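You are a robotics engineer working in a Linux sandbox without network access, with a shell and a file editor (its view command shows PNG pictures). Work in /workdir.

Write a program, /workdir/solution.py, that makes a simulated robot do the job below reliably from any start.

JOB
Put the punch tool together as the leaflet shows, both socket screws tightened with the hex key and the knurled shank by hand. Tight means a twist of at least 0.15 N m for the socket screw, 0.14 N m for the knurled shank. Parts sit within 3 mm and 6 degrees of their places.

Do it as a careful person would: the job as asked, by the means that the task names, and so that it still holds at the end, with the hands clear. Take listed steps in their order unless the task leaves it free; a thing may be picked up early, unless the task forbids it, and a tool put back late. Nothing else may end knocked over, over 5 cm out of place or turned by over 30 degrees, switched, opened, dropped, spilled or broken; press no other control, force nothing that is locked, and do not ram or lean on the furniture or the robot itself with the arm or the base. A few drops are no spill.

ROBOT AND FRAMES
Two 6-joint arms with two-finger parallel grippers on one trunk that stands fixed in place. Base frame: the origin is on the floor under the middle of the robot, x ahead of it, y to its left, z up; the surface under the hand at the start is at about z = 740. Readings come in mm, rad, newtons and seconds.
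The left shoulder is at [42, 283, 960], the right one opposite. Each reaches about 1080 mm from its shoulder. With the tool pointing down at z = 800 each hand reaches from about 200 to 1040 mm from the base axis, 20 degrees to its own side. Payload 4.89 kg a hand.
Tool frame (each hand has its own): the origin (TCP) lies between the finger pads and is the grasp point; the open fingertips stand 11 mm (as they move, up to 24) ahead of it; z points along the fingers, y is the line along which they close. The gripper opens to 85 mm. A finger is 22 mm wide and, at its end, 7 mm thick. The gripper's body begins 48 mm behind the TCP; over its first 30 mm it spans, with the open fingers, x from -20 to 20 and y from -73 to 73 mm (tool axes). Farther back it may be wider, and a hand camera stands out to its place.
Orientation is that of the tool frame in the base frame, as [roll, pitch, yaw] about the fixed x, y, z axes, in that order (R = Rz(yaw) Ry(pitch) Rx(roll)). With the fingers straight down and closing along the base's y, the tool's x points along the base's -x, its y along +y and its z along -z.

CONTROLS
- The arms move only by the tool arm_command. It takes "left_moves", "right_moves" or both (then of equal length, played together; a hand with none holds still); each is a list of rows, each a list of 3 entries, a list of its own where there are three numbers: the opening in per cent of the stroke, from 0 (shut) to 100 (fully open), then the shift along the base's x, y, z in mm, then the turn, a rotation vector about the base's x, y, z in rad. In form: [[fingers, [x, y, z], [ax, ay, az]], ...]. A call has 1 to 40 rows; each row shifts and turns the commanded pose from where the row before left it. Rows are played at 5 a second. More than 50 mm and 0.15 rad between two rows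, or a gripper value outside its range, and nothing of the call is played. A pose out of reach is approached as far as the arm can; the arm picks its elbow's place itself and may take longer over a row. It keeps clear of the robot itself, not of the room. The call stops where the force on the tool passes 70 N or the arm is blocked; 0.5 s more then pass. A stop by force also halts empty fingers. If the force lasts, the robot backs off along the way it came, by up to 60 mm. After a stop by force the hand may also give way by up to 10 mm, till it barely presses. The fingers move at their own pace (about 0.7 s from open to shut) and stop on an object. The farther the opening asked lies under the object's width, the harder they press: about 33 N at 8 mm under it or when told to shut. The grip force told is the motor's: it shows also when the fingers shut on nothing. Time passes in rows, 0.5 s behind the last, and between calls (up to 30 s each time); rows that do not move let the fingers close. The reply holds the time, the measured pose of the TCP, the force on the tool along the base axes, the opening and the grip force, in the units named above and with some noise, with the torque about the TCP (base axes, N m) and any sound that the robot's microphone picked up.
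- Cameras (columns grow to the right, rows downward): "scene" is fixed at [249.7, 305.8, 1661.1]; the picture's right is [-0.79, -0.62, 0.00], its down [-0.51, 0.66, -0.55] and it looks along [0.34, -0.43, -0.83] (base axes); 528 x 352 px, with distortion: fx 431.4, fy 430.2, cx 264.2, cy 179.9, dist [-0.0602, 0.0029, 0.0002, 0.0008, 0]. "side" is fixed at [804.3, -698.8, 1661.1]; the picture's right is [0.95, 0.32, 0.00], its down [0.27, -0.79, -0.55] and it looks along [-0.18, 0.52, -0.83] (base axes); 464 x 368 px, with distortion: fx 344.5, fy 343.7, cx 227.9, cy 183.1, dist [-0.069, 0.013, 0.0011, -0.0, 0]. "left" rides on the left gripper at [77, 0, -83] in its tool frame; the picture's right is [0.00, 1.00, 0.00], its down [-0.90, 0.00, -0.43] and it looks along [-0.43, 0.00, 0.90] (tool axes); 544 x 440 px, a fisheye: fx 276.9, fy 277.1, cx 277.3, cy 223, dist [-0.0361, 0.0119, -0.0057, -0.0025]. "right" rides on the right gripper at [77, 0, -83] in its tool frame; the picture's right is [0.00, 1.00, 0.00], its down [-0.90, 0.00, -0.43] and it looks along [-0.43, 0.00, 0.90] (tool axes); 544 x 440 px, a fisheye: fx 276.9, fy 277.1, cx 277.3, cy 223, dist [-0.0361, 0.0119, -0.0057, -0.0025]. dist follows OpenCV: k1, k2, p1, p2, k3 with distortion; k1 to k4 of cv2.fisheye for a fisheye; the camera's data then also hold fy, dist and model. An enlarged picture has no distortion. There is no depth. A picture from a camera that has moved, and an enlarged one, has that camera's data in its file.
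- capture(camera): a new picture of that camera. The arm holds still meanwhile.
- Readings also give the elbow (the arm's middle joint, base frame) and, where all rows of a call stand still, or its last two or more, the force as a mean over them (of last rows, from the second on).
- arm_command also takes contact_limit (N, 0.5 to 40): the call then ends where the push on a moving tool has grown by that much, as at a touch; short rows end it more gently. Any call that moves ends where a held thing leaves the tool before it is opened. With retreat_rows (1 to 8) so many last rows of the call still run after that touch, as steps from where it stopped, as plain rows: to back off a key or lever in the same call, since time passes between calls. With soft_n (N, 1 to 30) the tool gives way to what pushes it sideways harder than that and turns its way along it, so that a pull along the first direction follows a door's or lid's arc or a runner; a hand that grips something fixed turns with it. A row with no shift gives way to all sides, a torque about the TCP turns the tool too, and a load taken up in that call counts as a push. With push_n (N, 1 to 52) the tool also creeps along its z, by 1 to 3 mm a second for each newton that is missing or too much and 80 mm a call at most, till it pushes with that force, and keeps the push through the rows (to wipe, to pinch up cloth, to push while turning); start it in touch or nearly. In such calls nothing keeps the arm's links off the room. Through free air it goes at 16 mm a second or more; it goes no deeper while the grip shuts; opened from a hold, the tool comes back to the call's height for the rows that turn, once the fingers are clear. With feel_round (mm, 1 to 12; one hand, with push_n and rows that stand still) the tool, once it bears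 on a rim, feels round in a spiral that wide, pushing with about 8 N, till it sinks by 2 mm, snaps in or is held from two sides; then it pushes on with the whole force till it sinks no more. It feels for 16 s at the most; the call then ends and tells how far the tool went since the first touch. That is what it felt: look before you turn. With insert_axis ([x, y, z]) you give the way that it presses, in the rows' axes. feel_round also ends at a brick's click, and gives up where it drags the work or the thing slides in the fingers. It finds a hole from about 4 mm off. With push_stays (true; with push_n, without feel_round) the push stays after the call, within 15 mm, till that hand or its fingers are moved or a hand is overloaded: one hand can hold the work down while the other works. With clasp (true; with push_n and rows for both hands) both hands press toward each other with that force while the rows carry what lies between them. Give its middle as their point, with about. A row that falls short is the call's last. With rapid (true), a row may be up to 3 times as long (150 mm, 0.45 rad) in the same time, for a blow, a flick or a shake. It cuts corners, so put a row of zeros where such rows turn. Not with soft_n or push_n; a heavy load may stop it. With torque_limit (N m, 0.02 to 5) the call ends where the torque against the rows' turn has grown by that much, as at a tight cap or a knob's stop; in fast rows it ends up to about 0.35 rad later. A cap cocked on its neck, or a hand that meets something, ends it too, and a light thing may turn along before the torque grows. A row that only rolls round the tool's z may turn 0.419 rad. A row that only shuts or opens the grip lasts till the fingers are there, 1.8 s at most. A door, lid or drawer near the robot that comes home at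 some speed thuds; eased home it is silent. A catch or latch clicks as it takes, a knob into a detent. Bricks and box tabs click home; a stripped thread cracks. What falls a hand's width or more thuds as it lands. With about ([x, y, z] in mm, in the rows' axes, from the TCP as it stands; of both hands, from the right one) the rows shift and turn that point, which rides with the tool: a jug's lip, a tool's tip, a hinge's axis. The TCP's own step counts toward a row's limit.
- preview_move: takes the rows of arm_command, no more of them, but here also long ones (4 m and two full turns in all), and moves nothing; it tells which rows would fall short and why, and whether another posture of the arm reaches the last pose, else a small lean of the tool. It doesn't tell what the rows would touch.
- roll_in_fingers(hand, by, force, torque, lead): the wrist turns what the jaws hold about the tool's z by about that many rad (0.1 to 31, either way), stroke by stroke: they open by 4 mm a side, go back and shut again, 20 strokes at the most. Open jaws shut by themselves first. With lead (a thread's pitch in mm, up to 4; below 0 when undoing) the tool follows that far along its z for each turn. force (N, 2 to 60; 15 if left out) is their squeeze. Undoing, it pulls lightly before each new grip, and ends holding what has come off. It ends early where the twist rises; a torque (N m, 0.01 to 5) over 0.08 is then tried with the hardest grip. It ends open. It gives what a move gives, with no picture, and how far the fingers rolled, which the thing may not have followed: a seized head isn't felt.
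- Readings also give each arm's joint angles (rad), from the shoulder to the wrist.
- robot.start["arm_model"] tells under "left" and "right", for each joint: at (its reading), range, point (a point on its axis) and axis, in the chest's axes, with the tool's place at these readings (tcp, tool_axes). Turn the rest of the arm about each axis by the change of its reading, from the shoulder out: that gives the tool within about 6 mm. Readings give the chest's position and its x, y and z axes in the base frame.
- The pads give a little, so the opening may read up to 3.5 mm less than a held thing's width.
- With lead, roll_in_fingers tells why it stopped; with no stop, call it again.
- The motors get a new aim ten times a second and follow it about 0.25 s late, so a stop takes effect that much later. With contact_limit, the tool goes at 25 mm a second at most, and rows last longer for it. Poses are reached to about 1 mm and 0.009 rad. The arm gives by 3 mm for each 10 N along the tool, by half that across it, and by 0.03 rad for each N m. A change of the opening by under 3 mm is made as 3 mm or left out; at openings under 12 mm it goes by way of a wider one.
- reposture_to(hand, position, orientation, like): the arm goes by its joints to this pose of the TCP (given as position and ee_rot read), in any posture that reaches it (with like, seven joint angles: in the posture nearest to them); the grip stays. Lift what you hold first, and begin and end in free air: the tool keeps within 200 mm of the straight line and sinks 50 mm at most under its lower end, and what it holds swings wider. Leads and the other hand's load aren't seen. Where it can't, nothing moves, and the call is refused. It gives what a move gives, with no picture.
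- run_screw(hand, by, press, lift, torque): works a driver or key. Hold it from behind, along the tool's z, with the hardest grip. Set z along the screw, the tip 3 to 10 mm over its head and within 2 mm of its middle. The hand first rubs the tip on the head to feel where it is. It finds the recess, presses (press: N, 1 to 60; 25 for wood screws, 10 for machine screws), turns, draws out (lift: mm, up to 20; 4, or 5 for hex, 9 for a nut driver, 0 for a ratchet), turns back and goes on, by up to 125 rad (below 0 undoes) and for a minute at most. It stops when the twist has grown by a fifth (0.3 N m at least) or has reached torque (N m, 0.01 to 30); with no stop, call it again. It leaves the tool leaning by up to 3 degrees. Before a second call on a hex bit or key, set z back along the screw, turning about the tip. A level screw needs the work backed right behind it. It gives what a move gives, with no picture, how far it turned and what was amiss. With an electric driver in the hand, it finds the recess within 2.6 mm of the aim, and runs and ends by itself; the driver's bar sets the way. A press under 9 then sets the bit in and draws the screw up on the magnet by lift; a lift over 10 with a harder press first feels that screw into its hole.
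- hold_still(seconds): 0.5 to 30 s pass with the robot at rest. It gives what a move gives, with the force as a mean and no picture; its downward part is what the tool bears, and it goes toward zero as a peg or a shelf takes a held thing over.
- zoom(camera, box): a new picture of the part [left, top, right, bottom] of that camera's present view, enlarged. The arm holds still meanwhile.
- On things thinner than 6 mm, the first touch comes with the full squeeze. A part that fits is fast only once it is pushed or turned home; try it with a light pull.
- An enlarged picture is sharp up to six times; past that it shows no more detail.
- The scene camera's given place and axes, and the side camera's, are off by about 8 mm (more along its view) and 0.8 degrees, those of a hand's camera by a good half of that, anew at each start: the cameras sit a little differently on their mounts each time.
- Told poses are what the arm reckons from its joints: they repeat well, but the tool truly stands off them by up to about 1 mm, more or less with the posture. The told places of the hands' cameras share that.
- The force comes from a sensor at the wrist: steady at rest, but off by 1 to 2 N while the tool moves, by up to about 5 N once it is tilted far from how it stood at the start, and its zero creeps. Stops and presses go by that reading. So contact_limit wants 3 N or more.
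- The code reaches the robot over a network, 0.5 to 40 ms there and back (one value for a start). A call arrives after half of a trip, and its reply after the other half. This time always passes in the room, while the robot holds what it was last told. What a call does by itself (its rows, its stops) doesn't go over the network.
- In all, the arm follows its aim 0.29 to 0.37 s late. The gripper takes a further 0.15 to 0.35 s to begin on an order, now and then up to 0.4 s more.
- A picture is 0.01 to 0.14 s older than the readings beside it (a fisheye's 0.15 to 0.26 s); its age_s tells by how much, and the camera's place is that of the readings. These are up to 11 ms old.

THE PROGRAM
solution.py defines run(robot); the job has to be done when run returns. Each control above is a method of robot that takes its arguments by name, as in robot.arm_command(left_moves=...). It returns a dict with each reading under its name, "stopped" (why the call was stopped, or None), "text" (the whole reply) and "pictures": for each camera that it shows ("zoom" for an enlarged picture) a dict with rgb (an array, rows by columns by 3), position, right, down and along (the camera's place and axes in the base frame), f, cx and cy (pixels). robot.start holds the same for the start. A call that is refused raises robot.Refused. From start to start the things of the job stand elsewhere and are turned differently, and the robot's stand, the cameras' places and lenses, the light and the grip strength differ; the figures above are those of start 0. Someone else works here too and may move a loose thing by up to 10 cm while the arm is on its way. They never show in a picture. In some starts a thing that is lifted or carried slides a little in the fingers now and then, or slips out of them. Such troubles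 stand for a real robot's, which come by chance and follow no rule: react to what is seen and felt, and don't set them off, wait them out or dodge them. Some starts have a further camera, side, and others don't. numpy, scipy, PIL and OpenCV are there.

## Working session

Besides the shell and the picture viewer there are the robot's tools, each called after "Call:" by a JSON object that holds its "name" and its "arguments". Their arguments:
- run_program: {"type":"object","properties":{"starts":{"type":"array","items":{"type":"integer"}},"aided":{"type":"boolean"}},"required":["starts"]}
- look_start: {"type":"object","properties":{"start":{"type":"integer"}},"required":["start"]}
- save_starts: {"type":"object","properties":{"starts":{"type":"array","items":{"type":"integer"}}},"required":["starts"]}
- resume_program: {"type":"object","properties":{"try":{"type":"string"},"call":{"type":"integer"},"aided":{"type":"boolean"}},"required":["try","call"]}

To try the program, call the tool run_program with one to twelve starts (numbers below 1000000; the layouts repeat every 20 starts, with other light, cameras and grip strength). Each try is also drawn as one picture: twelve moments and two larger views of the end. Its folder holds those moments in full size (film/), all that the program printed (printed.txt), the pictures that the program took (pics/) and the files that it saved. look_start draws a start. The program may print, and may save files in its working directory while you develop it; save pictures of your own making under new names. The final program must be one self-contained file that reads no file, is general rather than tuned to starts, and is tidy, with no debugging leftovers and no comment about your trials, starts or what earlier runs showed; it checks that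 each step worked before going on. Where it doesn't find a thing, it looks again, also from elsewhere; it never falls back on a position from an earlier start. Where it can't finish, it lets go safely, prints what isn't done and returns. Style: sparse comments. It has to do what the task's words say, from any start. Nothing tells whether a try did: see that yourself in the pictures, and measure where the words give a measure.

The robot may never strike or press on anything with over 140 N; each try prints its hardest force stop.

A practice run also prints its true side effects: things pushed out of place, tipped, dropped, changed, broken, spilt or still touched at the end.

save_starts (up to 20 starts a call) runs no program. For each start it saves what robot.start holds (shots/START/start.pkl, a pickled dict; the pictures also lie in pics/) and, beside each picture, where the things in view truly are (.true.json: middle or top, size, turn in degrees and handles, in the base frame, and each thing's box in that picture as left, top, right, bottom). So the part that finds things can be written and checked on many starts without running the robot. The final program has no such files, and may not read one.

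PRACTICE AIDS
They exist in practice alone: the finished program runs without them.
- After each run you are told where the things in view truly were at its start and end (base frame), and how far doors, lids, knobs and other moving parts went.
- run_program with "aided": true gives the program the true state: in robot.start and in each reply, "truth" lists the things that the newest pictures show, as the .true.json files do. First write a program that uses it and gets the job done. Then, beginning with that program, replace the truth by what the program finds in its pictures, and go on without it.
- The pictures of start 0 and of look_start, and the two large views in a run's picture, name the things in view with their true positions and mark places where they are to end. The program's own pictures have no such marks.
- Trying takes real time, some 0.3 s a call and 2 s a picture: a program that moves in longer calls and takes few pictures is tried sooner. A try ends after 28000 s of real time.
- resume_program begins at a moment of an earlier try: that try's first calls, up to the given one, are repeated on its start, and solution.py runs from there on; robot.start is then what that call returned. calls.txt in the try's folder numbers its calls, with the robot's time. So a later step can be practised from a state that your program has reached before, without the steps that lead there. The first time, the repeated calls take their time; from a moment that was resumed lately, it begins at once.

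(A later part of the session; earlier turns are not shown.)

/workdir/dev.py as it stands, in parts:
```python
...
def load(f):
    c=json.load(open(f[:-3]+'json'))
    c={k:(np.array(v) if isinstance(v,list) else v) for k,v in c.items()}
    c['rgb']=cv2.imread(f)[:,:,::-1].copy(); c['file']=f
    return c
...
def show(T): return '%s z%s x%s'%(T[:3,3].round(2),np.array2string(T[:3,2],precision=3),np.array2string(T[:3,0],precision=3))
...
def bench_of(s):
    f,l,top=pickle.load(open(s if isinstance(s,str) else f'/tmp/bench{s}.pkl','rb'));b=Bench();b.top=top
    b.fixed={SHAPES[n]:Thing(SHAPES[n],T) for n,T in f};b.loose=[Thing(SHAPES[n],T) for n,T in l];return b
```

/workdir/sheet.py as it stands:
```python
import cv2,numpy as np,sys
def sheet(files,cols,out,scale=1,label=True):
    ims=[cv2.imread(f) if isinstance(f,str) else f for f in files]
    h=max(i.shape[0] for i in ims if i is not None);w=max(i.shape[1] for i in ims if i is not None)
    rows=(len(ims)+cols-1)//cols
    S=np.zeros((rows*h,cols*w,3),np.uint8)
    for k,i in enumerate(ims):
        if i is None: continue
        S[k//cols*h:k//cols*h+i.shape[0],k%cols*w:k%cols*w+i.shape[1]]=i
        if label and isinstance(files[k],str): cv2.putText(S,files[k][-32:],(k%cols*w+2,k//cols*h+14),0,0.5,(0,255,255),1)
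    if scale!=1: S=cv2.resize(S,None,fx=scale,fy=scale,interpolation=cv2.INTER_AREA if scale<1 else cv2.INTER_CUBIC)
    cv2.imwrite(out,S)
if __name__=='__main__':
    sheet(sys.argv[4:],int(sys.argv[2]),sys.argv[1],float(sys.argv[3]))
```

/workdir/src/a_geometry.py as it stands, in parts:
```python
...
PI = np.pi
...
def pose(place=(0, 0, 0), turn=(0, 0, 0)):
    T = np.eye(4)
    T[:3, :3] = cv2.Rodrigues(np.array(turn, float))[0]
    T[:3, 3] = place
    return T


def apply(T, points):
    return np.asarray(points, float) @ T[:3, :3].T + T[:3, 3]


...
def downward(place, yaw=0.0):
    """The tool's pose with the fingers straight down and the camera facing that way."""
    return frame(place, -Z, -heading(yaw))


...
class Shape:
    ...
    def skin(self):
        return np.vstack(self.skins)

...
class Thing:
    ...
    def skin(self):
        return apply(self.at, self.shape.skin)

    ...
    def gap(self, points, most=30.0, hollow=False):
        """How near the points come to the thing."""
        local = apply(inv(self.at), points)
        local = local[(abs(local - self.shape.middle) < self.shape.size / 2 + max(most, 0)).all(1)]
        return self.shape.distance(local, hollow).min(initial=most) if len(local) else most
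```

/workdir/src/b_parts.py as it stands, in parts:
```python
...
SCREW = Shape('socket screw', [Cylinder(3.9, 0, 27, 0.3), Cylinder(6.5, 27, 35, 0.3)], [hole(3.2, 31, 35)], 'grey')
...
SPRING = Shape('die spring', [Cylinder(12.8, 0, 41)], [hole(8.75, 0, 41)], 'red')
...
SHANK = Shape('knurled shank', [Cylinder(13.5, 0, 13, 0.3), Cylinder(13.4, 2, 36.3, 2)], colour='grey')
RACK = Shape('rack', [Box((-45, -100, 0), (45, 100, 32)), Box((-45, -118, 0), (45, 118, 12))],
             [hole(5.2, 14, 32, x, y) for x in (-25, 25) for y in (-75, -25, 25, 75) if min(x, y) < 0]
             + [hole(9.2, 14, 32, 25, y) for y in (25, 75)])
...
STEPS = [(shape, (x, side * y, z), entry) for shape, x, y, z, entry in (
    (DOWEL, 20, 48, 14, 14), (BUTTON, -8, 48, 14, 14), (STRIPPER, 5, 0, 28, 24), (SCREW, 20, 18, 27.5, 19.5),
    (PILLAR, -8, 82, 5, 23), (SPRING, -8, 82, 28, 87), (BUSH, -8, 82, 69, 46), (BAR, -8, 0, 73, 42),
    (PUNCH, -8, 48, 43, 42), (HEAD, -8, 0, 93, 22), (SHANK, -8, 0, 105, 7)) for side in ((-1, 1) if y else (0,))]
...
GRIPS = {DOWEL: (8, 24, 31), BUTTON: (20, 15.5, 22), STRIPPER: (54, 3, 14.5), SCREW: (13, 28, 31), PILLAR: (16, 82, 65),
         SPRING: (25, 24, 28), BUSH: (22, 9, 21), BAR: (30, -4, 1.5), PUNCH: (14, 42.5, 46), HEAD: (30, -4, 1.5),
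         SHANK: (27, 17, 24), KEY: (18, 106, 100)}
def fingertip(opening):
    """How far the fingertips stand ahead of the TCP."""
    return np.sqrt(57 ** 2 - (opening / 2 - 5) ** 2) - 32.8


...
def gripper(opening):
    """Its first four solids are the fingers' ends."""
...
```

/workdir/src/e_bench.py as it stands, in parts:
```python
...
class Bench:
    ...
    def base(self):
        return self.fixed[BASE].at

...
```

```bash
cd /workdir && cat src/g_handling.py
```

```text
# ---------------------------------------------------------------- looking and handling

TURNS = steps(-PI, PI, PI / 12) + PI / 24


def grasps(thing):
    """The ways to take the thing: (drawback, the tool's pose, the width between the pads)."""
    shape, at = thing
    (width, tips, grab), axis = GRIPS[shape], at[:3, 2]
    if axis[2] >= 0.8:
        turns = TURNS if shape.round else (0, PI) if shape is KEY else (-PI / 2, PI / 2)
        heights = [tips] if shape.round or shape is KEY else [tips, grab]
        for turn, height in itertools.product(turns, heights):
            yield 0.1 * (height - tips), at @ downward(Z * (height + fingertip(width)), turn), width
        slants = {0.5: 1.5} if shape.round else {}
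    else:
        slants = {0.77: 0, 0.92: 0.5, 1.25: 2, PI / 2: 2, 1.9: 2.2} if thing.lying else {2.36: 0}
    if shape is KEY:
        width = 2 * KEY.solids[0].radius
    sides = [frame(0 * Z, axis, up)[:3, 0] for up in ([Z] if thing.lying else map(heading, TURNS[::2]))]
    for (slant, drawback), side, flip in itertools.product(slants.items(), sides, (1, -1)):
        s, c = np.sin(slant), np.cos(slant)
        along, across = -axis * c - side * s, axis * s - side * c
        inset = min(width / 2 - 1.3, 11) / (s + abs(c))
        for edge in (np.sign(c),) if abs(c) > 0.1 else (-1, 0, 1):
            place = apply(at, Z * grab) - across * edge * (11 - inset) - along * (fingertip(width) - inset)
            yield drawback, frame(place, along, flip * across), width
    length = shape.size[2]
    if thing.lying and length < 55:
        for edge, flip, lift in itertools.product((-6, 0, 6), (1, -1), (0, 3)):
            across = flip * np.cross(axis, sides[0])
            place = thing.middle + across * edge + sides[0] * (fingertip(length) - shape.solids[0].radius + lift)
            yield 3 + lift / 5, frame(place, -sides[0], across), length


def plumb(tool, held, point):
    """The pose near this one at which the held thing stands upright on the point."""
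    return frame(point, Z, (tool @ held.at)[:3, 0]) @ inv(held.at)


def vantage(point, yaw, height, tilt=0.0, offset=15.0):
    return pose(point, Z * yaw) @ pose(turn=Y * tilt) @ downward(0 * Z) @ pose((offset, 0, -height))


class Hands:
    """Moves the arms over the bench, finds things, takes them and lets them go."""

    def __init__(self, robot):
        readings = dict(robot.start)
        self.arms = [Arm(robot, side, readings) for side in HANDS]
        self.bench, self.clue = Bench(), None

    def other(self, arm):
        return self.arms[arm is self.arms[0]]

    def arm_for(self, point):
        return self.arms[int(point[1] < self.bench.base[1, 3] + 30)]

    def apart(self, arm, angles):
        """The gap between the arm in this posture and the other as it stands."""
        other = self.other(arm)
        (mine, radii), (its, more) = arm.bulk(angles), other.bulk(other.read('joint angles'))
        return (norm(mine[:, None] - its, axis=2) - radii[:, None] - more).min()

    def reaches(self, arm, tool):
        angles = arm.posture(tool)
        if angles is None:
            return False
        spine = arm.spine(angles)
        return spine[:, 2].min() > TABLE + 95 and self.bench.gap(spine, most=80) > 60

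    def best(self, arm, options):
        """Of (merit, tool pose, ...), the best that the arm can reach."""
        return next((o[1:] for o in sorted(options, key=lambda o: -o[0]) if self.reaches(arm, o[1])), None)

    def route(self, arm, goal, opening):
        """A way up, across and down to the goal, and the arm's postures on it."""
        points = [gripper(round(o)).skin[::2] for o in (arm.opening, opening)] + ([arm.held.skin] if arm.held else [])
        start = arm.aim
        for shares in ([], [0.5], [0, 1]):
            way = [start, *(downward(start[:3, 3] * (1 - k) + goal[:3, 3] * k) for k in shares), goal]
            level = self.bench.level(np.vstack(points), densely(way))
            path = [raised(T, max(0, level - T[2, 3])) for T in way] + [goal]
            postures = arm.follow(path, arm.read('joint angles'))
            if postures:
                return path, postures
        raise Trouble(f'the {arm.side} arm finds no way to {goal[:3, 3].round()}')

    def travel(self, arm, goal, opening=None):
        """Goes through free air; an empty hand changes to the opening once it is clear."""
        for attempt in range(3):
            path, postures = self.route(arm, goal, arm.opening if opening is None else opening)
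            other = self.other(arm)
            crowded = attempt == 2 or min(self.apart(arm, angles) for angles in postures[1:]) < 20
            if crowded and not other.held and not np.allclose(goal, self.parking(arm)):
                self.park(other)
            if opening is not None and opening != arm.asked:
                if path[0][2, 3] > arm.place[2] + 3:
                    arm.move(path[0])
                arm.asked = opening
            arm.move(*path, pause=1, rest=3)
            if arm.is_at(goal):
                return
        raise Trouble(f'the {arm.side} arm does not get to {goal[:3, 3].round()}')

    @staticmethod
    def parking(arm):
        return downward((430, 450 * arm.sign, 1020))

    def park(self, arm):
        if not arm.is_at(self.parking(arm)):
            self.travel(arm, self.parking(arm))

    def watch(self, arm, point):
        """Points the arm's camera at the work from the side."""
        stands = []
        for distance, azimuth in itertools.product((350, 430), (2.1, 1.7, 2.5)):
            side = heading(arm.sign * azimuth)
            eye = np.r_[(point + distance * side)[:2], TABLE + 250]
            stands.append(frame(eye, point - eye, np.cross(side, Z)) @ inv(arm.camera))
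        if any(arm.is_at(tool) for tool in stands):
            return
        for tool in stands:
            if self.reaches(arm, tool) and self.apart(arm, arm.posture(tool)) > 25:
                self.travel(arm, tool, 85)
                return

    def view_from(self, arm, tool, *zoom):
        self.travel(arm, raised(tool, max(0, self.bench.level(gripper(85).skin, [tool]) - tool[2, 3])), 85)
        return arm.picture(*zoom)

    def overview(self, shift=0):
        views = []
        for arm, lanes in zip(self.arms[::-1], ((-170, -420), (90, 330))):
            stations = [(460, 0.1), (610, 0.05), (740, -0.12)]
            for y, (x, tilt) in zip(np.repeat(lanes, 3), stations + stations[::-1]):
                place = (x - 0.4 * abs(shift), y + shift * arm.sign, TABLE + 230)
                views.append(self.view_from(arm, pose(place, Y * tilt) @ downward(0 * Z)))
        return views

    def calibrate(self, arm, rough):
        """Measures how the camera sits on this hand; returns the base's pose as the hand finds it."""
        views = [self.view_from(arm, vantage(apply(rough, 28 * Z), *how), apply(rough, 28 * Z), 100)
                 for how in ((1.5, 130, 0, 55), (0, 120, -0.55, 30), (0, 120, 0.45, 30), (-1.5, 130, 0, 55))]
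        at, score = refine(BASE, rough, views, [8, 8, 5, 0.002, 0.002, 0.03], 7, mount=arm.calibration.mount)
        if score < 0.4:
            raise Trouble('the base does not show clearly')
        return pose(at[:3, 3], Z * bearing(at[:3, 0]))

    def find_base(self, views, span):
        for arm in self.arms:
            arm.calibration.mount[:] = 0
            arm.calibration.wood = wood_in([v for v in views if v.calibration is arm.calibration])
        at = self.bench.locate(Survey(views, 3), BASE, self.bench.top, span)[1].at
        found = []
        for arm in self.arms:
            self.park(self.other(arm))
            found.append(self.calibrate(arm, found[0] if found else at))
        middle = np.mean(found, 0)
        at = pose((*middle[:2, 3], TABLE), Z * bearing(middle[:3, 0]))
        for arm, own in zip(self.arms, found):
            arm.calibration.bias = at[:3, 3] - own[:3, 3]
            arm.aim = arm.tool
        self.bench.fixed[BASE] = Thing(BASE, at)

    def look_around(self):
        try:
            self.find_base([self.view_from(arm, downward((620, 200 * arm.sign - 60, 1000))) for arm in self.arms], 1.0)
        except Trouble:
            self.find_base(self.overview(), 2 * PI)
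        for shift in (0, 80, -60):
            self.bench.loose = []
            self.bench.furnish(self.overview(shift))
            if all(shape in self.bench.fixed for shape in (RACK, STAND, LEAFLET)):
                break

    def look_again(self, effort):
        """Searches for the missing parts: about the clue, then all over the bench."""
        bench, views = self.bench, []
        if self.clue is not None:
            arm, point = self.arm_for(self.clue), np.r_[self.clue[:2], TABLE]
            tools = [vantage(point, yaw + 0.3 * np.sin(effort), 160, offset=-30) for yaw in (-2.1, -0.7, 0.7, 2.1)]
            views = [self.view_from(arm, tool) for tool in tools if self.reaches(arm, tool)]
            area, within = cv2.intersectConvexConvex(bench.top, rectangle(point - 170, point + 170))
            if views and area > 0 and effort == 0:
                bench.spot(views, within)
        if bench.missing():
            if effort > 1:
                bench.loose = []
            bench.spot(views + self.overview((0, 80, -60)[effort % 3]), bench.top)

    def close_views(self, arm, thing):
        """Two enlarged views from sides on which nothing hides the thing."""
        height = 80 + (thing.skin[:, 2].max() - thing.middle[2]) + 20 * (not thing.shape.round)
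        tools = [vantage(thing.middle, yaw, height) for yaw in 0.8 * np.arange(-3, 4)]
        shown = [arm.lens_at(tool).shows(thing.dots, self.bench.things(thing)).mean() for tool in tools]
        chance = np.random.default_rng(len(self.bench.phantoms)).random(5) * 0.2 * bool(self.bench.phantoms)
        for first in sorted(range(5), key=lambda i: 0.08 * abs(i - 2) + chance[i] - shown[i] - shown[i + 2]):
            two = sorted(tools[first:first + 3:2], key=lambda tool: norm(turn_between(arm.tool, tool)))
            if all(self.reaches(arm, tool) for tool in two):
                return [self.view_from(arm, tool, thing.middle, norm(thing.shape.size) / 2 + 10) for tool in two]
        raise Trouble(f'the {thing.shape.name} lies out of reach')

    def plan_grasp(self, arm, thing):
        options = []
        for drawback, tool, width in grasps(thing):
            drawback += 0.2 * norm(turn_between(downward(0 * Z), tool))
            for margin in (14, 7):
                room = min(self.bench.room(tool, opening, thing) for opening in (width, width + margin))
                if room > 0:
                    options.append((room + 0.04 * margin - drawback, tool, width, margin))
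                if room > 1.6:
                    break
        return self.best(arm, options)

    def pick(self, arm, thing, tool, width, margin):
        """Takes the thing; False if it is not between the fingers after all."""
        shape = thing.shape
        depth = max(thing.skin[:, 2].max() + 10, TABLE + 55) - apply(tool, gripper(round(width)).skin)[:, 2].min()
        self.travel(arm, raised(tool, depth), width + margin)
        if arm.move(tool, step=5, contact_limit=5):
            arm.shift(1.2 * Z)
        if arm.place[2] < tool[2, 3] + 3.5:
            view = arm.picture(apply(tool, Z * fingertip(width)), 40 if shape.round else 70)
            at, score = search(*thing, [view], [1, 1, 0.3, 0.01, 0.01, 0.01], self.bench.things(thing))
            if score > 0.22:
                aside = tool[:3, 1] @ (apply(at @ inv(thing.at) @ tool, 18 * Z) - apply(arm.tool, 18 * Z))
                if abs(aside) > 0.8:
                    arm.shift(aside * tool[:3, 1])
                arm.grip(0)
                if abs(arm.opening - width) < 2 + 0.06 * width:
                    off = apply(inv(arm.tool) @ at @ inv(thing.at) @ tool, 18 * Z) - 18 * Z
                    arm.held, arm.gripped = Thing(shape, pose(off * (X + Z)) @ inv(tool) @ thing.at), arm.opening
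                    self.bench.loose.remove(thing)
                    arm.shift(Z * (50 if shape is KEY else 25), step=6)
                    return True
                arm.grip(max(width, arm.opening) + margin)
        arm.shift(Z * depth, step=10)
        return False

    def fetch(self, shape):
        """Finds such a part and takes it; returns the arm that holds it."""
        bench, effort = self.bench, 0
        for _ in range(8):
            if shape in bench.missing():
                self.look_again(effort)
                effort += 1
            choice = [t for t in bench.loose if t.shape is shape]
            if not choice:
                continue
            thing = max(choice, key=lambda t: bench.gap(t.skin, t) + 100 * t.at[2, 2])
            arm = self.arm_for(thing.middle)
            self.watch(self.other(arm), apply(bench.base, 50 * Z))
            self.clue = thing.middle
            if bench.examine(thing, self.close_views(arm, thing)) < 0.3:
                bench.phantoms.append(thing)
            else:
                grasp = self.plan_grasp(arm, thing)
                if grasp is None:
                    raise Trouble(f'there is no room to take the {shape.name}')
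                if self.pick(arm, thing, *grasp):
                    return arm
                effort = 0
            bench.loose.remove(thing)
        raise Trouble(f'no {shape.name} could be found and taken')

    def shortfall(self, arm, tool, most):
        """How far above this pose the fingers have to stop, and their room there."""
        for short in np.arange(0, most + 0.1, 1.5):
            room = min(self.bench.room(raised(tool, short), arm.opening + more) for more in (0, 10))
            if room > 0:
                return short, room
        return None

    def plan_placing(self, arm, targets, most):
        """The tool's best pose, if any, that puts the load at one of the targets."""
        shape, hold = arm.held
        hold = frame(hold[:3, 3], hold[:3, 2], Z) if shape.round else hold
        options = []
        for target in targets:
            tool = target @ inv(hold)
            fits = self.shortfall(arm, tool, most)
            if fits:
                awkward = 0.3 * norm(turn_between(downward(0 * Z, -0.55 * arm.sign), tool)) + 2 * max(0, tool[1, 2] * arm.sign)
                options.append((fits[1] - 0.15 * fits[0] - awkward, tool))
        found = self.best(arm, options)
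        return found and found[0]

    def release(self, arm):
        arm.held = None
        arm.grip(arm.opening + 10)
        arm.shift(30 * Z, step=8)

    def set_down(self, arm):
        """Puts the load on a free spot: upright if the grip allows it, else lying."""
        shape, hold = arm.held
        spot = self.bench.free_spot(arm.place) * (X + Y)
        for rest in resting(shape)[int(shape.round and hold[2, 2] > -0.55):2]:
            rest = pose(-apply(rest, shape.middle) * (X + Y)) @ rest
            tool = self.plan_placing(arm, [pose(spot, Z * turn) @ rest for turn in TURNS], 6)
            if tool is not None:
                self.travel(arm, raised(tool, 25))
                arm.move(raised(tool, -8), step=4, contact_limit=4)
                self.bench.loose.append(arm.load)
                return self.release(arm)
        raise Trouble(f'there is no way to put the {shape.name} down')
```

```bash
cd /workdir && cat src/h_job.py src/z_debug.py
```

```text
# ---------------------------------------------------------------- the job

GIVE = np.array([0.15, 0.15, 0.3])
SIDEWAYS = GIVE * (X + Y)
TIGHT = 0.3
SOCKET_DEPTH = 5.0
SEATED_HEAD = 55.0


class Job(Hands):
    """Puts the parts together."""

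    def __init__(self, robot):
        super().__init__(robot)
        self.key_home = None

    def gauge(self, arm, mouth):
        """Measures from both hands how the load sits in the fingers, relative to the things at the mouth."""
        load, things = arm.load, self.bench.things()
        slim = load.shape.round or load.shape is KEY
        ball = (apply(load.at, 15 * Z), 48) if slim else (load.middle, 0.55 * load.shape.size[1])
        views = [hand.picture(*ball) for hand in (arm, self.other(arm))]
        views[1].screens += views[0].screens
        marks = [t for t in things if t not in self.bench.loose and t.gap(mouth[None], 100) < 100]
        for view in views:
            anchor(view, marks, mouth, [load])
        roll = 0.04 if load.shape is KEY else 0.015
        for wide in (1, 2.5):
            spread = [2 * wide, 0.6, 2 * wide, roll * wide, 0.04 * wide, 0.015]
            at, score = search(*load, views, spread, things, arm.tool @ pose(10 * Z), 0.15)
            if score > 0.33:
                break
        if score < 0.22:
            raise Trouble(f'the {load.shape.name} does not show in the fingers')
        if load.shape is KEY:
            handle = Thing(Shape('handle', KEY.solids[1:]), at)
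            at, _ = search(BLADE, at, views, [0.2, 0.2, 0.7, 0.005, 0.005, 0.01], [handle, *things], arm.tool, 0.1)
        arm.held.at = inv(arm.tool) @ at

    def hover(self, arm, target, height):
        """Brings the load to this height over the target and measures it there; returns the tool's pose at the target."""
        for _ in range(3):
            self.gauge(arm, target[:3, 3])
            tool = plumb(arm.tool, arm.held, target[:3, 3])
            if not (arm.held.shape.round or arm.held.shape is KEY):
                tool = target @ inv(arm.held.at)
            if arm.is_at(raised(tool, height)):
                break
            arm.move(raised(tool, height), step=10, rest=2)
        return tool

    def lower(self, arm, tool, short):
        """Lowers the load toward the tool's pose, giving way sideways; returns how far it stays above."""
        zero = arm.force
        for limit in (4, 8):
            if not arm.shift(Z * (tool[2, 3] + short - 1.5 - arm.place[2]), step=4, contact_limit=limit):
                return arm.place[2] - tool[2, 3]
            if arm.place[2] - tool[2, 3] < short + 0.8:
                return arm.place[2] - tool[2, 3]
        for force in (8, 14, 16):
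            arm.shift((arm.force - zero) * SIDEWAYS, rest=5, push_n=force)
            if arm.place[2] - tool[2, 3] < short + 0.8:
                break
        left = arm.place[2] - tool[2, 3]
        arm.shift((arm.force - zero) * GIVE * [0.5, 0.5, 1.3])
        return left

    def insert(self, arm, seat, entry):
        """Sets the load into its seat and lets go; returns how proud it stands, or None if the grip does not suit."""
        shape = arm.held.shape
        turns = TURNS if shape.round else (0,) if shape is STRIPPER else (0, PI)
        most = max(0, entry - 6)
        tool = self.plan_placing(arm, [seat @ pose(turn=Z * turn) for turn in turns], most) if arm.held.at[2, 2] < -0.5 else None
        if tool is None:
            return None
        self.travel(arm, raised(tool, entry + 12))
        self.watch(self.other(arm), apply(seat, 40 * Z) if shape is KEY else apply(self.bench.base, 50 * Z))
        for attempt in range(5):
            tool = raised(self.hover(arm, raised(seat, entry), 12), -entry)
            fits = self.shortfall(arm, tool, most)
            if not fits:
                return None
            aside = 0.9 * heading(2.1 * attempt) * (attempt > 1)
            arm.move(pose(aside) @ raised(tool, entry + 3), step=10, rest=2)
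            proud = self.lower(arm, tool, fits[0])
            if proud < entry - (2.5 if attempt < 1 or shape not in PRESS_FITS else 1.3):
                self.release(arm)
                return proud
            arm.shift(12 * Z, step=6, rest=2)
        raise Trouble(f'the {shape.name} does not go in')

    def feel(self, arm, thing, height, along=0.0):
        """Touches the thing's top with the fingertips; returns the tool's pose there if the thing were home."""
        shape = thing.shape
        opening = 19 if shape in (SPRING, BUSH) else 0
        top = apply(thing.at, (15 * (shape is STRIPPER), along, shape.size[2] + fingertip(opening)))
        tools = [(turn, downward(top, turn)) for turn in TURNS[2::3]]
        found = self.best(arm, [(self.bench.room(raised(tool, 2), opening, thing) - 0.2 * abs(turn), tool) for turn, tool in tools])
        if found is None:
            raise Trouble(f'the {shape.name} cannot be reached in its seat')
        self.travel(arm, raised(found[0], height + 8), opening)
        arm.grip(opening)
        arm.move(raised(found[0], -5), step=4, contact_limit=5)
        return found[0]

    def press(self, arm, thing, height):
        """Presses the thing down until it is home; returns how proud it stands."""
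        for attempt in range(1 if thing.shape in THREAD else 6):
            home = self.feel(arm, thing, height, (0, 50, -50)[attempt % 3] * (thing.shape is BAR))[2, 3]
            zero, height = arm.force, arm.place[2] - home
            for force in (12, 18) if thing.shape in THREAD else (20, 36, 52, 52, 52, 52):
                if arm.place[2] - home > 0.8:
                    arm.shift((arm.force - zero) * SIDEWAYS, rest=6, push_n=force)
            if arm.place[2] - home > 1.2 and thing.shape not in THREAD:
                harder = raised(arm.aim, -0.3 * (60 - arm.force[2]))
                arm.move(*(pose(1.2 * heading(turn)) @ harder for turn in np.arange(16) * PI / 4), harder)
            proud = arm.place[2] - home
            arm.shift(Z * (12 + 0.3 * (arm.force - zero)[2]), step=10)
            if proud < 1.2 and not (thing.shape is BAR and attempt % 3):
                break
            height = proud + 5
        return proud

    def fell_into(self, arm, thing, entry):
        """Whether a part that slipped out over its seat has fallen into it."""
        if norm((arm.place - thing.middle)[:2]) > 40:
            return False
        views, others = self.close_views(arm, thing), self.bench.things()
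        heights = np.arange(0, entry, 5) if thing.shape in PRESS_FITS else [0]
        return any(refine(thing.shape, raised(thing.at, up), views, [0.4, 0.4, 2, 0.02, 0.02, 0.01], 3, others)[1] > 0.36 for up in heights)

    def recover(self, trouble):
        """Frees both hands after a mishap; returns the arm that lost its load, if one did."""
        print(f'Trying again: {trouble}.')
        emptied = None
        for arm in self.arms:
            if arm.held:
                self.put_away(arm)
            elif arm.asked == 0:
                emptied, self.clue = arm, arm.place
                arm.grip(arm.gripped + 10)
                arm.shift(40 * Z, step=10, rest=10)
        return emptied if isinstance(trouble, Dropped) else None

    def fit(self, shape, place, entry):
        thing, proud = Thing(shape, self.bench.base @ pose(place)), None
        trouble = None
        for _ in range(8):
            try:
                if trouble:
                    arm, trouble = self.recover(trouble), None
                    if arm and self.fell_into(arm, thing, entry):
                        proud = entry
                    arm = arm or self.arm_for(thing.middle)
                if proud is None:
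                    arm = self.fetch(shape)
                    proud = self.insert(arm, thing.at, entry)
                if proud is None:
                    self.set_down(arm)
                    continue
                if thing not in self.bench.fitted:
                    self.bench.fitted.append(thing)
                if abs(proud) > 1.2 or shape in PRESS_FITS:
                    proud = self.press(arm, thing, max(proud, 0))
                if abs(proud) < 2.8:
                    return thing
                if proud < 0:
                    self.bench.fitted.remove(thing)
                    proud, self.clue = None, thing.middle
            except Trouble as found:
                trouble = found
        raise trouble or Trouble(f'the {shape.name} does not sit in its place')

    def twist(self, arm):
        """The torque about the held key's shaft, in N m."""
        return arm.read('ft_torque')[2] + np.cross(arm.place - arm.load.at[:3, 3], arm.force)[2] / 1000

    def stroke(self, arm, screw):
        """Sets the key into the screw and turns it as far as the wrist goes; True once the screw is tight."""
        head = apply(screw.at, Z * SCREW.size[2])
        seated = self.bench.base[2, 3] + SEATED_HEAD
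        middle = -arm.posture(downward(head + 130 * Z))[6] * np.sign(arm.model['axis'][6, 2])
        way = [plumb(downward(0 * Z, middle + turn), arm.held, head + 10 * Z) for turn in (-1.4, 0, 1.4, 2.85)]
        if norm(arm.load.at[:2, 3] - head[:2]) > 20:
            self.travel(arm, way[2])
            self.watch(self.other(arm), apply(self.bench.base, 50 * Z))
            way = way[3:]
        arm.move(*way, turn=0.28, rapid=True, rest=3)
        tool = self.hover(arm, pose(head), 10)
        arm.move(raised(tool, 1.5), step=5, rest=2)
        zero, tip = self.twist(arm), (arm.load.at[:3, 3] - arm.place).tolist()
        stopped = arm.play([[0, [0, 0, 0], [0, 0, -0.14]]] * 40, push_n=4, torque_limit=TIGHT, about=tip)
        for _ in range(8 if stopped else 0):
            if self.twist(arm) - zero < TIGHT:
                arm.play([[0, [0, 0, 0], [0, 0, -0.015]]] * 2 + arm.still(2), push_n=6, about=tip)
        end, twist = arm.load.at[:3, 3], self.twist(arm) - zero
        if stopped:
            arm.play([[0, [0, 0, 0], [0, 0, 0.06]]], about=tip)
        arm.shift(Z * (head[2] + 8 - end[2]), step=5)
        if 3.5 < head[2] - end[2] < 8 and norm((end - head)[:2]) < 2.5:
            screw.at = raised(screw.at, max(end[2] + SOCKET_DEPTH, seated) - head[2])
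        return twist > 0.8 * TIGHT and end[2] < seated - 1.5

    def put_away(self, arm):
        if arm.held.shape is not KEY:
            self.set_down(arm)
        elif self.insert(arm, self.key_home, STAND.size[2] - HOLE_FLOOR) is None:
            raise Trouble('the hex key cannot be put back in this grip')
        else:
            self.bench.loose.append(Thing(KEY, self.key_home))

    def tighten(self, screws):
        """Tightens the screws with the hex key, and puts it back."""
        key = next((t for t in self.bench.loose if t.shape is KEY), None)
        if key is None or STAND not in self.bench.fixed:
            raise Trouble('the hex key or its stand was not found')
        self.key_home = pose(apply(self.bench.fixed[STAND].at, Z * HOLE_FLOOR), Z * bearing(key.at[:3, 0]))
        loose, trouble = list(screws), None
        for _ in range(60):
            try:
                if trouble:
                    _, trouble = self.recover(trouble), None
                arm = next((arm for arm in self.arms if arm.held), None) or self.fetch(KEY)
                hold = arm.held.at
                if not loose or hold[2, 2] > -0.975 or norm(apply(hold, 130 * Z) - 4 * Z) > 17:
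                    self.put_away(arm)
                    if not loose:
                        return
                elif self.stroke(arm, loose[0]):
                    loose.pop(0)
            except Trouble as found:
                trouble = found
        raise trouble or Trouble('a socket screw does not get tight')

    def screw_on(self, shank):
        """Turns the shank down its stud with the fingers."""
        arm = min(self.arms, key=lambda arm: norm(arm.place - shank.middle))
        width, tips, _ = GRIPS[SHANK]
        home = Thing(SHANK, raised(shank.at, -THREAD[SHANK]))
        for _ in range(3):
            tool = downward(apply(shank.at, Z * (tips + fingertip(width))))
            self.travel(arm, raised(tool, 30), width + 12)
            arm.move(tool, step=5, contact_limit=5)
            tight = any('torque' in (arm.call('roll_in_fingers', hand=arm.side, by=12, force=20, torque=TIGHT, lead=1.5)['stopped'] or '')
                        for _ in range(3))
            self.release(arm)
            proud = -self.feel(arm, home, THREAD[SHANK])[2, 3] + arm.place[2]
            arm.shift(30 * Z, step=10)
            if tight and abs(proud) < 2.5:
                return
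            shank.at = raised(home.at, proud)
        raise Trouble('the knurled shank does not get tight')

    def finish(self):
        """Lets go of whatever is held and takes the hands away."""
        for action in (lambda arm: arm.held and self.put_away(arm), self.park):
            for arm in self.arms:
                try:
                    action(arm)
                except Trouble as trouble:
                    print(f'While clearing away: {trouble}.')


def run(robot):
    job, done = Job(robot), 0
    try:
        job.look_around()
        for shape, place, entry in STEPS:
            thing = job.fit(shape, place, entry)
            screws = [t for t in job.bench.fitted if t.shape is SCREW]
            if shape is SCREW and len(screws) == KIT.count(SCREW):
                job.tighten(screws)
            if shape is SHANK:
                job.screw_on(thing)
            done += 1
        print('The punch tool is put together.')
    except Trouble as trouble:
        print(f'Stopped: {trouble}. Not done: {", ".join(shape.name for shape, _, _ in STEPS[done:])}.')
    job.finish()


# ---- debug wrappers (not part of the final file)
import os,pickle,time,traceback
cv2.setNumThreads(1)
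np.set_printoptions(precision=1,suppress=True,linewidth=200)
LOG=open('log.txt','w');_G={'t':0,'n':0,'pic':0}
def log(*a): print('%4d #%d'%(_G['t'],_G['n']),*a,file=LOG,flush=True)
def show(T): return '%s z%s'%(T[:3,3].round(1),np.array2string(T[:3,2],precision=3))
def _fmt(v):
    if isinstance(v,Thing): return f'<{v.shape.name} {show(v.at)}>'
    if isinstance(v,Shape): return v.name
    if isinstance(v,Arm): return v.side
    if isinstance(v,View): return 'v'
    if isinstance(v,np.ndarray): return show(v) if v.shape==(4,4) else str(v.round(1)) if v.size<8 else 'arr'
    if isinstance(v,(float,np.floating)): return '%.2f'%v
    if isinstance(v,(list,tuple)): return '('+', '.join(map(_fmt,v[:4]))+')'
    return str(v)[:100]
def _wrap(cls,name,pre=False):
    f=getattr(cls,name)
    def g(self,*a,**k):
        if pre: log('>'+name,*map(_fmt,a))
        try: r=f(self,*a,**k)
        except Trouble as e:
            log('!'+name,e);raise
        log(name,*([] if pre else map(_fmt,a)),'=',_fmt(r));return r
    setattr(cls,name,g)
for _n in ('calibrate','plan_grasp','plan_placing','lower','insert','press','fell_into','stroke','pick'): _wrap(Job,_n)
for _n in ('fit','look_again','set_down','recover','tighten','screw_on','park'): _wrap(Job,_n,True)
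def _overlay(tag,views,things):
    ims=[]
    for v in views:
        im=(255*(v.rgb[:,:,::-1]/255.)**.7).astype(np.uint8)
        for sh,T in things:
            for u in v.trace(sh,T,())[1]: im[int(u[1]+.5),int(u[0]+.5)]=(0,255,0)
        ims.append(cv2.resize(im,(544,544)) if im.shape[:2]!=(544,544) else im)
    cv2.imwrite('o%04d_%s.jpg'%(_G['n'],tag.replace(' ','_')),np.hstack(ims),[cv2.IMWRITE_JPEG_QUALITY,92])
_call=Arm.call
def call(self,control,**k):
    _G['n']+=1;rows=k.get(self.side+'_moves')
    try: return _call(self,control,**k)
    finally:
        _G['t']=self.readings['time_s'];st=self.readings.get('stopped') or ''
        if control not in ('zoom','capture'):
            log('    .',self.side[0],control[:4],len(rows or ()),{a:b for a,b in k.items() if a in ('push_n','contact_limit')} or '',self.place,'F',self.force,'Tz %.2f'%self.read('ft_torque')[2],'op',self.opening,st[:110])
            for l in self.readings['text'].split('\n'):
                if l and not l.startswith(('left_','right_','chest','time_s','left joints','right joints','Played','played')) and not (st and st[:20] in l) and 'mean' not in l: log('    TEXT',l[:300])
Arm.call=call
_search=search
def search(shape,start,views,*a,**k):
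    r=_search(shape,start,views,*a,**k);_G['last']=(views,shape,r[0])
    if views[0].fisheye is None: log('   search',shape.name,len(views),'d',r[0][:3,3]-start[:3,3],'a %.3f s %.2f'%(angle_between(r[0][:3,2],start[:3,2]),r[1]))
    return r
_anchor=anchor
def anchor(view,things,point,*a):
    c=view.centre.copy();s=_anchor(view,things,point,*a);log('   anchor',(view.centre-c)/view.scale(point),'%.2f'%s);return s
_gauge=Job.gauge
def gauge(self,arm,mouth):
    try: _gauge(self,arm,mouth);log('gauge',_fmt(arm.held))
    finally:
        v,sh,T=_G['last'];_overlay('gauge '+sh.name,v,[(sh,T)]+[t for t in self.bench.things() if t.gap(mouth[None])<12])
Job.gauge=gauge
_examine=Bench.examine
def examine(self,thing,views):
    s=_examine(self,thing,views);log('examine',_fmt(thing),'%.2f'%s);_overlay('exam '+thing.shape.name,views,[thing]);return s
Bench.examine=examine
_small=Bench.spot_small
def spot_small(self,views,within):
    old=list(self.loose);_small(self,views,within)
    log('spotted',*[_fmt(t) for t in self.loose if t not in old and (len(old)>4 or t.at[2,2]<.9)],'missing',[s.name for s in self.missing()])
    pickle.dump({'fixed':[(t.shape.name,t.at) for t in self.fixed.values()],'loose':[(t.shape.name,t.at) for t in self.loose],'fitted':[(t.shape.name,t.at) for t in self.fitted],'top':self.top,
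                 'cal':{a.side:vars(a.calibration) for a in _G['job'].arms}},open('bench%04d.pkl'%_G['n'],'wb'))
Bench.spot_small=spot_small
_init=Job.__init__
def init(self,robot): _init(self,robot);_G['job']=self
Job.__init__=init
_finish=Job.finish
def finish(self):
    _finish(self)
    if not self.bench.fitted: return
    p=apply(self.bench.base,65*Z);vs=[]
    for a in self.arms: self.watch(a,p);vs.append(a.picture(p,115))
    out=[]
    for t in self.bench.fitted:
        if t.shape is SHANK:
            T,s=refine(*t,vs,[.5,.5,3,.02,.02,.01],4,self.bench.things(t));out.append('shank %s %.2f knurl %.0f/%.0f'%(show(inv(self.bench.base)@T),s,knurl_showing(T,vs),knurl_showing(Thing(SHANK,T).reversed().at,vs)))
    log('FINAL',*out,'base',self.bench.base[:3,3],'cpu %.0f'%time.process_time());_overlay('final',vs,[])
Job.finish=finish
_run=run
def run(robot):
    try: _run(robot)
    except Exception:
        log('CRASH',traceback.format_exc());raise
```

```bash
cd /workdir && cat dev.py t12.py t9.py b9.sh build.py lg.sh; ls /tmp/*.pkl; nproc; free -m
```

```text
import json,glob,cv2,pickle,sys,time,numpy as np
from sheet import sheet
np.set_printoptions(precision=2,suppress=True,linewidth=170)
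for _f in sorted(glob.glob('/workdir/src/[a-y]_*.py')): exec(compile(open(_f).read(),_f,'exec'))
def load(f):
    c=json.load(open(f[:-3]+'json'))
    c={k:(np.array(v) if isinstance(v,list) else v) for k,v in c.items()}
    c['rgb']=cv2.imread(f)[:,:,::-1].copy(); c['file']=f
    return c
def truth(s):
    seen={}
    for f in glob.glob(f'/workdir/shots/{s%20}/pics/*.true.json'):
        for t in json.load(open(f))['things']:
            t.pop('box',None); seen[(t['name'],tuple(t['centre']))]=t
    return [seen[k] for k in sorted(seen)]
def overlay(v,items,crop=True,size=400,gamma=0.75):
    us=[v.trace(s,T,())[1] for s,T in items];U=np.vstack(us)
    if crop and len(U):
        c=(U.max(0)+U.min(0))/2;w=(U.max(0)-U.min(0)).max()*1.2+20
    else: c=np.array(v.rgb.shape[1::-1])/2;w=v.rgb.shape[1]
    k=size/w;M=np.array([[k,0,size/2-k*c[0]],[0,k,size/2-k*c[1]]])
    im=cv2.warpAffine((255*(v.rgb[:,:,::-1]/255.)**gamma).astype(np.uint8),M,(size,size),flags=cv2.INTER_CUBIC)
    for u in U@M[:,:2].T+M[:,2]:
        i,j=np.round(u).astype(int)
        if 0<=i<size and 0<=j<size: im[j,i]=(0,255,0)
    return im
def show(T): return '%s z%s x%s'%(T[:3,3].round(2),np.array2string(T[:3,2],precision=3),np.array2string(T[:3,0],precision=3))
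def raw_score(s,T,vs):
    a=b=0
    for v in vs:
        l,u,n,w=v.trace(s,T,())
        a+=w@(sample(v.field(1),u)*doubled(n)).sum(-1);b+=w.sum()
    return a/b
def dims(make,d0,T,vs,spread,reach=4,rng=(2,.8,.4)):
    d=np.array(d0,float)
    T,s=refine(make(*d),T,vs,spread,reach)
    for r in rng:
        for i in range(len(d)):
            c=[d+np.eye(len(d))[i]*e for e in np.linspace(-r,r,17) if d[i]+e>0.01 or d0[i]<=0]
            d=max(c,key=lambda e:raw_score(make(*e),T,vs))
        T,s=refine(make(*d),T,vs,spread,r)
    print(make(*d).name,d,show(T),round(s,2))
    return make(*d),T
def tool_of(c):
    T=pose(c['position']);T[:3,:3]=np.c_[c['right'],c['down'],c['along']]
    return T@inv(frame((76.5,0,-83),(-.43,0,.903),Y))
def cal(m):
    c=Calibration();c.mount=m;return c
def survey_views(s):
    d=f'/workdir/runs/007_start{s}';dw=[t['centre'] for t in truth(s) if t['name']=='dowel pin']
    B=np.array([dw[0][0]-57,min(v[1] for v in dw)-290,740.])
    fs=sorted(glob.glob(d+'/pics/*zoom.png'));M={}
    for k,h in ((0,'right'),(4,'left')):
        m=np.zeros(6);T,_=refine(BASE,pose(B),[View(load(f),cal(m)) for f in fs[k:k+4]],[8,8,5,.002,.002,.03],6,mount=m);M[h]=cal(m);M[h].bias=B-T[:3,3];T0=pose(B)
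    vs=[]
    for f in [f for f in sorted(glob.glob(d+'/pics/*.png')) if '000_' not in f][:12]:
        c=load(f);vs.append(View(c,M['left' if 'left' in f else 'right'],[(gripper(85),tool_of(c))]))
    for c in M.values(): c.wood=wood_in([v for v in vs if v.calibration is c])
    return vs,T0
SHAPES={v.name:v for v in list(globals().values()) if isinstance(v,Shape)}
def bench_of(s):
    f,l,top=pickle.load(open(s if isinstance(s,str) else f'/tmp/bench{s}.pkl','rb'));b=Bench();b.top=top
    b.fixed={SHAPES[n]:Thing(SHAPES[n],T) for n,T in f};b.loose=[Thing(SHAPES[n],T) for n,T in l];return b
from dev import *
class R: start=pickle.load(open('shots/0/start.pkl','rb'))
for s in map(int,sys.argv[1:]):
    j=Job(R);b=j.bench=bench_of(s);t0=time.time();o=[]
    for shape,place,entry in STEPS:
        th=max([t for t in b.loose if t.shape is shape],key=lambda t:b.gap(t.skin,t)+100*t.at[2,2]);arm=j.arm_for(th.middle)
        g=j.plan_grasp(arm,th);seat=b.base@pose(place);b.loose.remove(th)
        if g is None: o.append('NOGRASP '+shape.name)
        else:
            arm.held=Thing(shape,inv(g[0])@th.at);arm.readings[arm.side+'_opening']=g[1]
            turns=TURNS if shape.round else (0,) if shape is STRIPPER else (0,PI)
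            T=j.plan_placing(arm,[seat@pose(turn=Z*k) for k in turns],max(0,entry-6))
            sf=T is not None and j.shortfall(arm,T,30)
            if th.lying or T is None or g[2]<14 or sf[0]>0: o.append('%s %s a%.2f w%d m%d %s'%(shape.name[-5:],arm.side[0],np.arccos(-arm.held.at[2,2]),g[1],g[2],T is not None and 'z%s x%s short %.1f room %.1f'%(T[:3,2].round(1),T[:3,0].round(1),*sf)))
        b.fitted.append(Thing(shape,seat))
    print(s,round(time.time()-t0),' | '.join(o))
from dev import *
out=[]
for s in map(int,sys.argv[1:]):
    vs,B=survey_views(s);t=time.time();b=Bench();b.fixed[BASE]=Thing(BASE,B);b.furnish(vs)
    tr=truth(s);o=[]
    for x in tr:
        d=min([norm(np.array(x['centre'])-th.middle) for th in b.loose if x['name']==th.shape.name]+[999])
        if d>3.5: o.append('%s %.0f'%(x['name'],d))
    print(s,round(time.time()-t),'missing',[m.name for m in b.missing()],'off',o,{k.name[:4]:(v.at[:2,3]-B[:2,3]).round().tolist() for k,v in b.fixed.items() if k in (STAND,TRESTLE)},[(th.shape.name[-5:],th.middle.round().tolist(),round(th.at[2,2],1)) for th in b.loose if th.shape in (SCREW,SHANK)])
    pickle.dump(([(t.shape.name,t.at) for t in b.fixed.values()],[(t.shape.name,t.at) for t in b.loose],b.top),open(f'/tmp/bench{s}.pkl','wb'))
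export OMP_NUM_THREADS=1 OPENBLAS_NUM_THREADS=1; (python3 t9.py 20 22 25 26 27 28 > /tmp/o1 2>&1 &  python3 t9.py 31 33 35 36 37 39 >/tmp/o2 2>&1; wait); cat /tmp/o1 /tmp/o2 | sed 's/np.float64//g; s/\.0\b//g' | tr -d "',"
import glob,sys
fs=sorted(glob.glob('/workdir/src/[a-y]_*.py'))+sys.argv[1:]
open('/workdir/solution.py','w').write(''.join(open(f).read() for f in fs))
grep -v -e ' at t' -e ' lift t' -e ' one ' -e hover -e ' open t' -e '^cal' runs/$1/log.txt | sed 's/  */ /g; s/ T \[[^]]*\]//; s/stopped in row/s/; s/ t [0-9.]* / /' | cut -c1-${2:-150}
/tmp/bench20.pkl
/tmp/bench22.pkl
/tmp/bench25.pkl
/tmp/bench26.pkl
/tmp/bench27.pkl
/tmp/bench28.pkl
/tmp/bench31.pkl
/tmp/bench33.pkl
/tmp/bench35.pkl
/tmp/bench36.pkl
/tmp/bench37.pkl
/tmp/bench39.pkl
/tmp/cal_left.pkl
/tmp/cal_right.pkl
2
               total        used        free      shared  buff/cache   available
Mem:            3984         298        3755          13         110        3686
Swap:              0           0           0
```

```bash
cd /workdir && cat > t13.py <<'EOF'
from dev import *
class R: start=pickle.load(open('shots/0/start.pkl','rb'))
j=Job(R);b=j.bench=bench_of(20)
for shape,place,entry in STEPS:
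    if shape is SPRING: break
    b.fitted.append(Thing(shape,b.base@pose(place)))
seat=b.base@pose(place)
w,tips,_=GRIPS[SPRING]
for turn in (0,PI/2):
  tool=seat@downward(Z*(tips+fingertip(w)),turn)
  print(tool[:3,3]-b.base[:3,3], 'tip',fingertip(w))
  for o in (25,35):
    print(o,[round(b.gap(apply(tool,sk)),1) for sk in gripper(o).skins])
for s in (22,28,31,37,39,26):
    b=bench_of(s)
    for t in b.loose:
        if t.shape in (SCREW,SHANK): print(s,t.shape.name,show(inv(b.fixed[RACK].at)@t.at),'low',(t.skin[:,2].min()-740).round(1),'gap',round(b.gap(t.skin,t),1))
EOF
python3 t13.py
```

```text
[ -8.  -82.   75.7] tip 23.704424605512095
25 [np.float64(4.5), np.float64(4.5), np.float64(11.0), np.float64(11.5), np.float64(4.5), np.float64(4.5), np.float64(2.7), np.float64(2.7), np.float64(0.0), np.float64(0.0), np.float64(11.0), np.float64(11.0), np.float64(8.7), 30.0, 30.0, 30.0, 30.0]
35 [np.float64(5.9), np.float64(9.5), np.float64(11.9), np.float64(16.5), np.float64(9.5), np.float64(9.5), np.float64(7.7), np.float64(7.7), np.float64(2.9), np.float64(2.9), np.float64(11.9), np.float64(11.9), np.float64(8.7), 30.0, 30.0, 30.0, 30.0]
[ -8.  -82.   75.7] tip 23.704424605512095
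25 [np.float64(4.5), np.float64(4.5), np.float64(11.5), np.float64(11.5), np.float64(4.5), np.float64(4.5), np.float64(2.7), np.float64(2.7), np.float64(0.0), np.float64(0.0), np.float64(11.0), np.float64(11.0), np.float64(8.7), 30.0, 30.0, 30.0, 30.0]
35 [np.float64(9.5), np.float64(9.5), np.float64(16.5), np.float64(16.5), np.float64(9.5), np.float64(9.5), np.float64(7.7), np.float64(7.7), np.float64(2.9), np.float64(2.9), np.float64(11.9), np.float64(11.9), np.float64(8.7), 30.0, 30.0, 30.0, 30.0]
22 socket screw [  19.15 -192.44    3.59] z[-0.906  0.404  0.128] x[-0.118  0.05  -0.992] low 0.2 gap 24.6
22 socket screw [ -36.65 -103.01   14.4 ] z[ 0.963 -0.215  0.162] x[ 0.158 -0.034 -0.987] low 10.9 gap -1.3
22 knurled shank [-150.54 -443.57   14.84] z[-0.891 -0.452 -0.025] x[ 0.023  0.01  -1.   ] low 1.0 gap 30.0
28 socket screw [  63.67 -107.23    2.6 ] z[-0.119  0.986  0.112] x[-0.011  0.112 -0.994] low -1.1 gap 8.1
28 socket screw [77.12 14.91  3.49] z[-0.658 -0.744  0.115] x[-0.068 -0.094 -0.993] low -0.2 gap 4.2
28 knurled shank [ -90.54 -477.66   13.5 ] z[-0.809  0.588  0.012] x[-0.017 -0.002 -1.   ] low -0.0 gap 30.0
31 socket screw [-86.94  16.32   2.26] z[0.44  0.887 0.141] x[ 0.062  0.127 -0.99 ] low -1.3 gap 20.8
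31 socket screw [-47.33 -51.73   3.46] z[-0.532 -0.843  0.082] x[-0.049 -0.065 -0.997] low -0.5 gap -0.9
31 knurled shank [-155.34 -433.54   13.19] z[0.503 0.863 0.043] x[ 0.001  0.049 -0.999] low 0.3 gap 30.0
37 socket screw [-87.55 -45.14   3.03] z[ 0.683 -0.728  0.061] x[ 0.043 -0.043 -0.998] low -1.5 gap 13.9
37 socket screw [-47.34  -8.91   4.3 ] z[-0.466 -0.879  0.098] x[-0.025 -0.098 -0.995] low 0.6 gap -1.0
37 knurled shank [-276.19 -421.67   16.79] z[ 0.879  0.457 -0.134] x[-0.117 -0.065 -0.991] low -0.7 gap 30.0
39 socket screw [-60.56   0.75   2.83] z[ 0.151 -0.982  0.113] x[ 0.022 -0.111 -0.994] low -0.7 gap 3.9
39 knurled shank [-187.82 -546.23   14.16] z[ 0.496 -0.866  0.064] x[ 0.028 -0.058 -0.998] low 1.0 gap 30.0
39 socket screw [ -66.07 -121.42    2.9 ] z[0.821 0.204 0.533] x[ 0.512  0.148 -0.846] low -0.1 gap -0.1
26 socket screw [-25.38 -25.07  15.46] z[-0.001  0.014  1.   ] x[1.    0.    0.001] low 15.6 gap -15.5
26 socket screw [  11.5  -148.31    5.28] z[-0.77  -0.628  0.109] x[-0.081 -0.074 -0.994] low 1.9 gap 20.6
26 knurled shank [-204.56 -519.33   13.76] z[-0.994 -0.11  -0.002] x[ 0.002  0.004 -1.   ] low 0.9 gap 30.0
```

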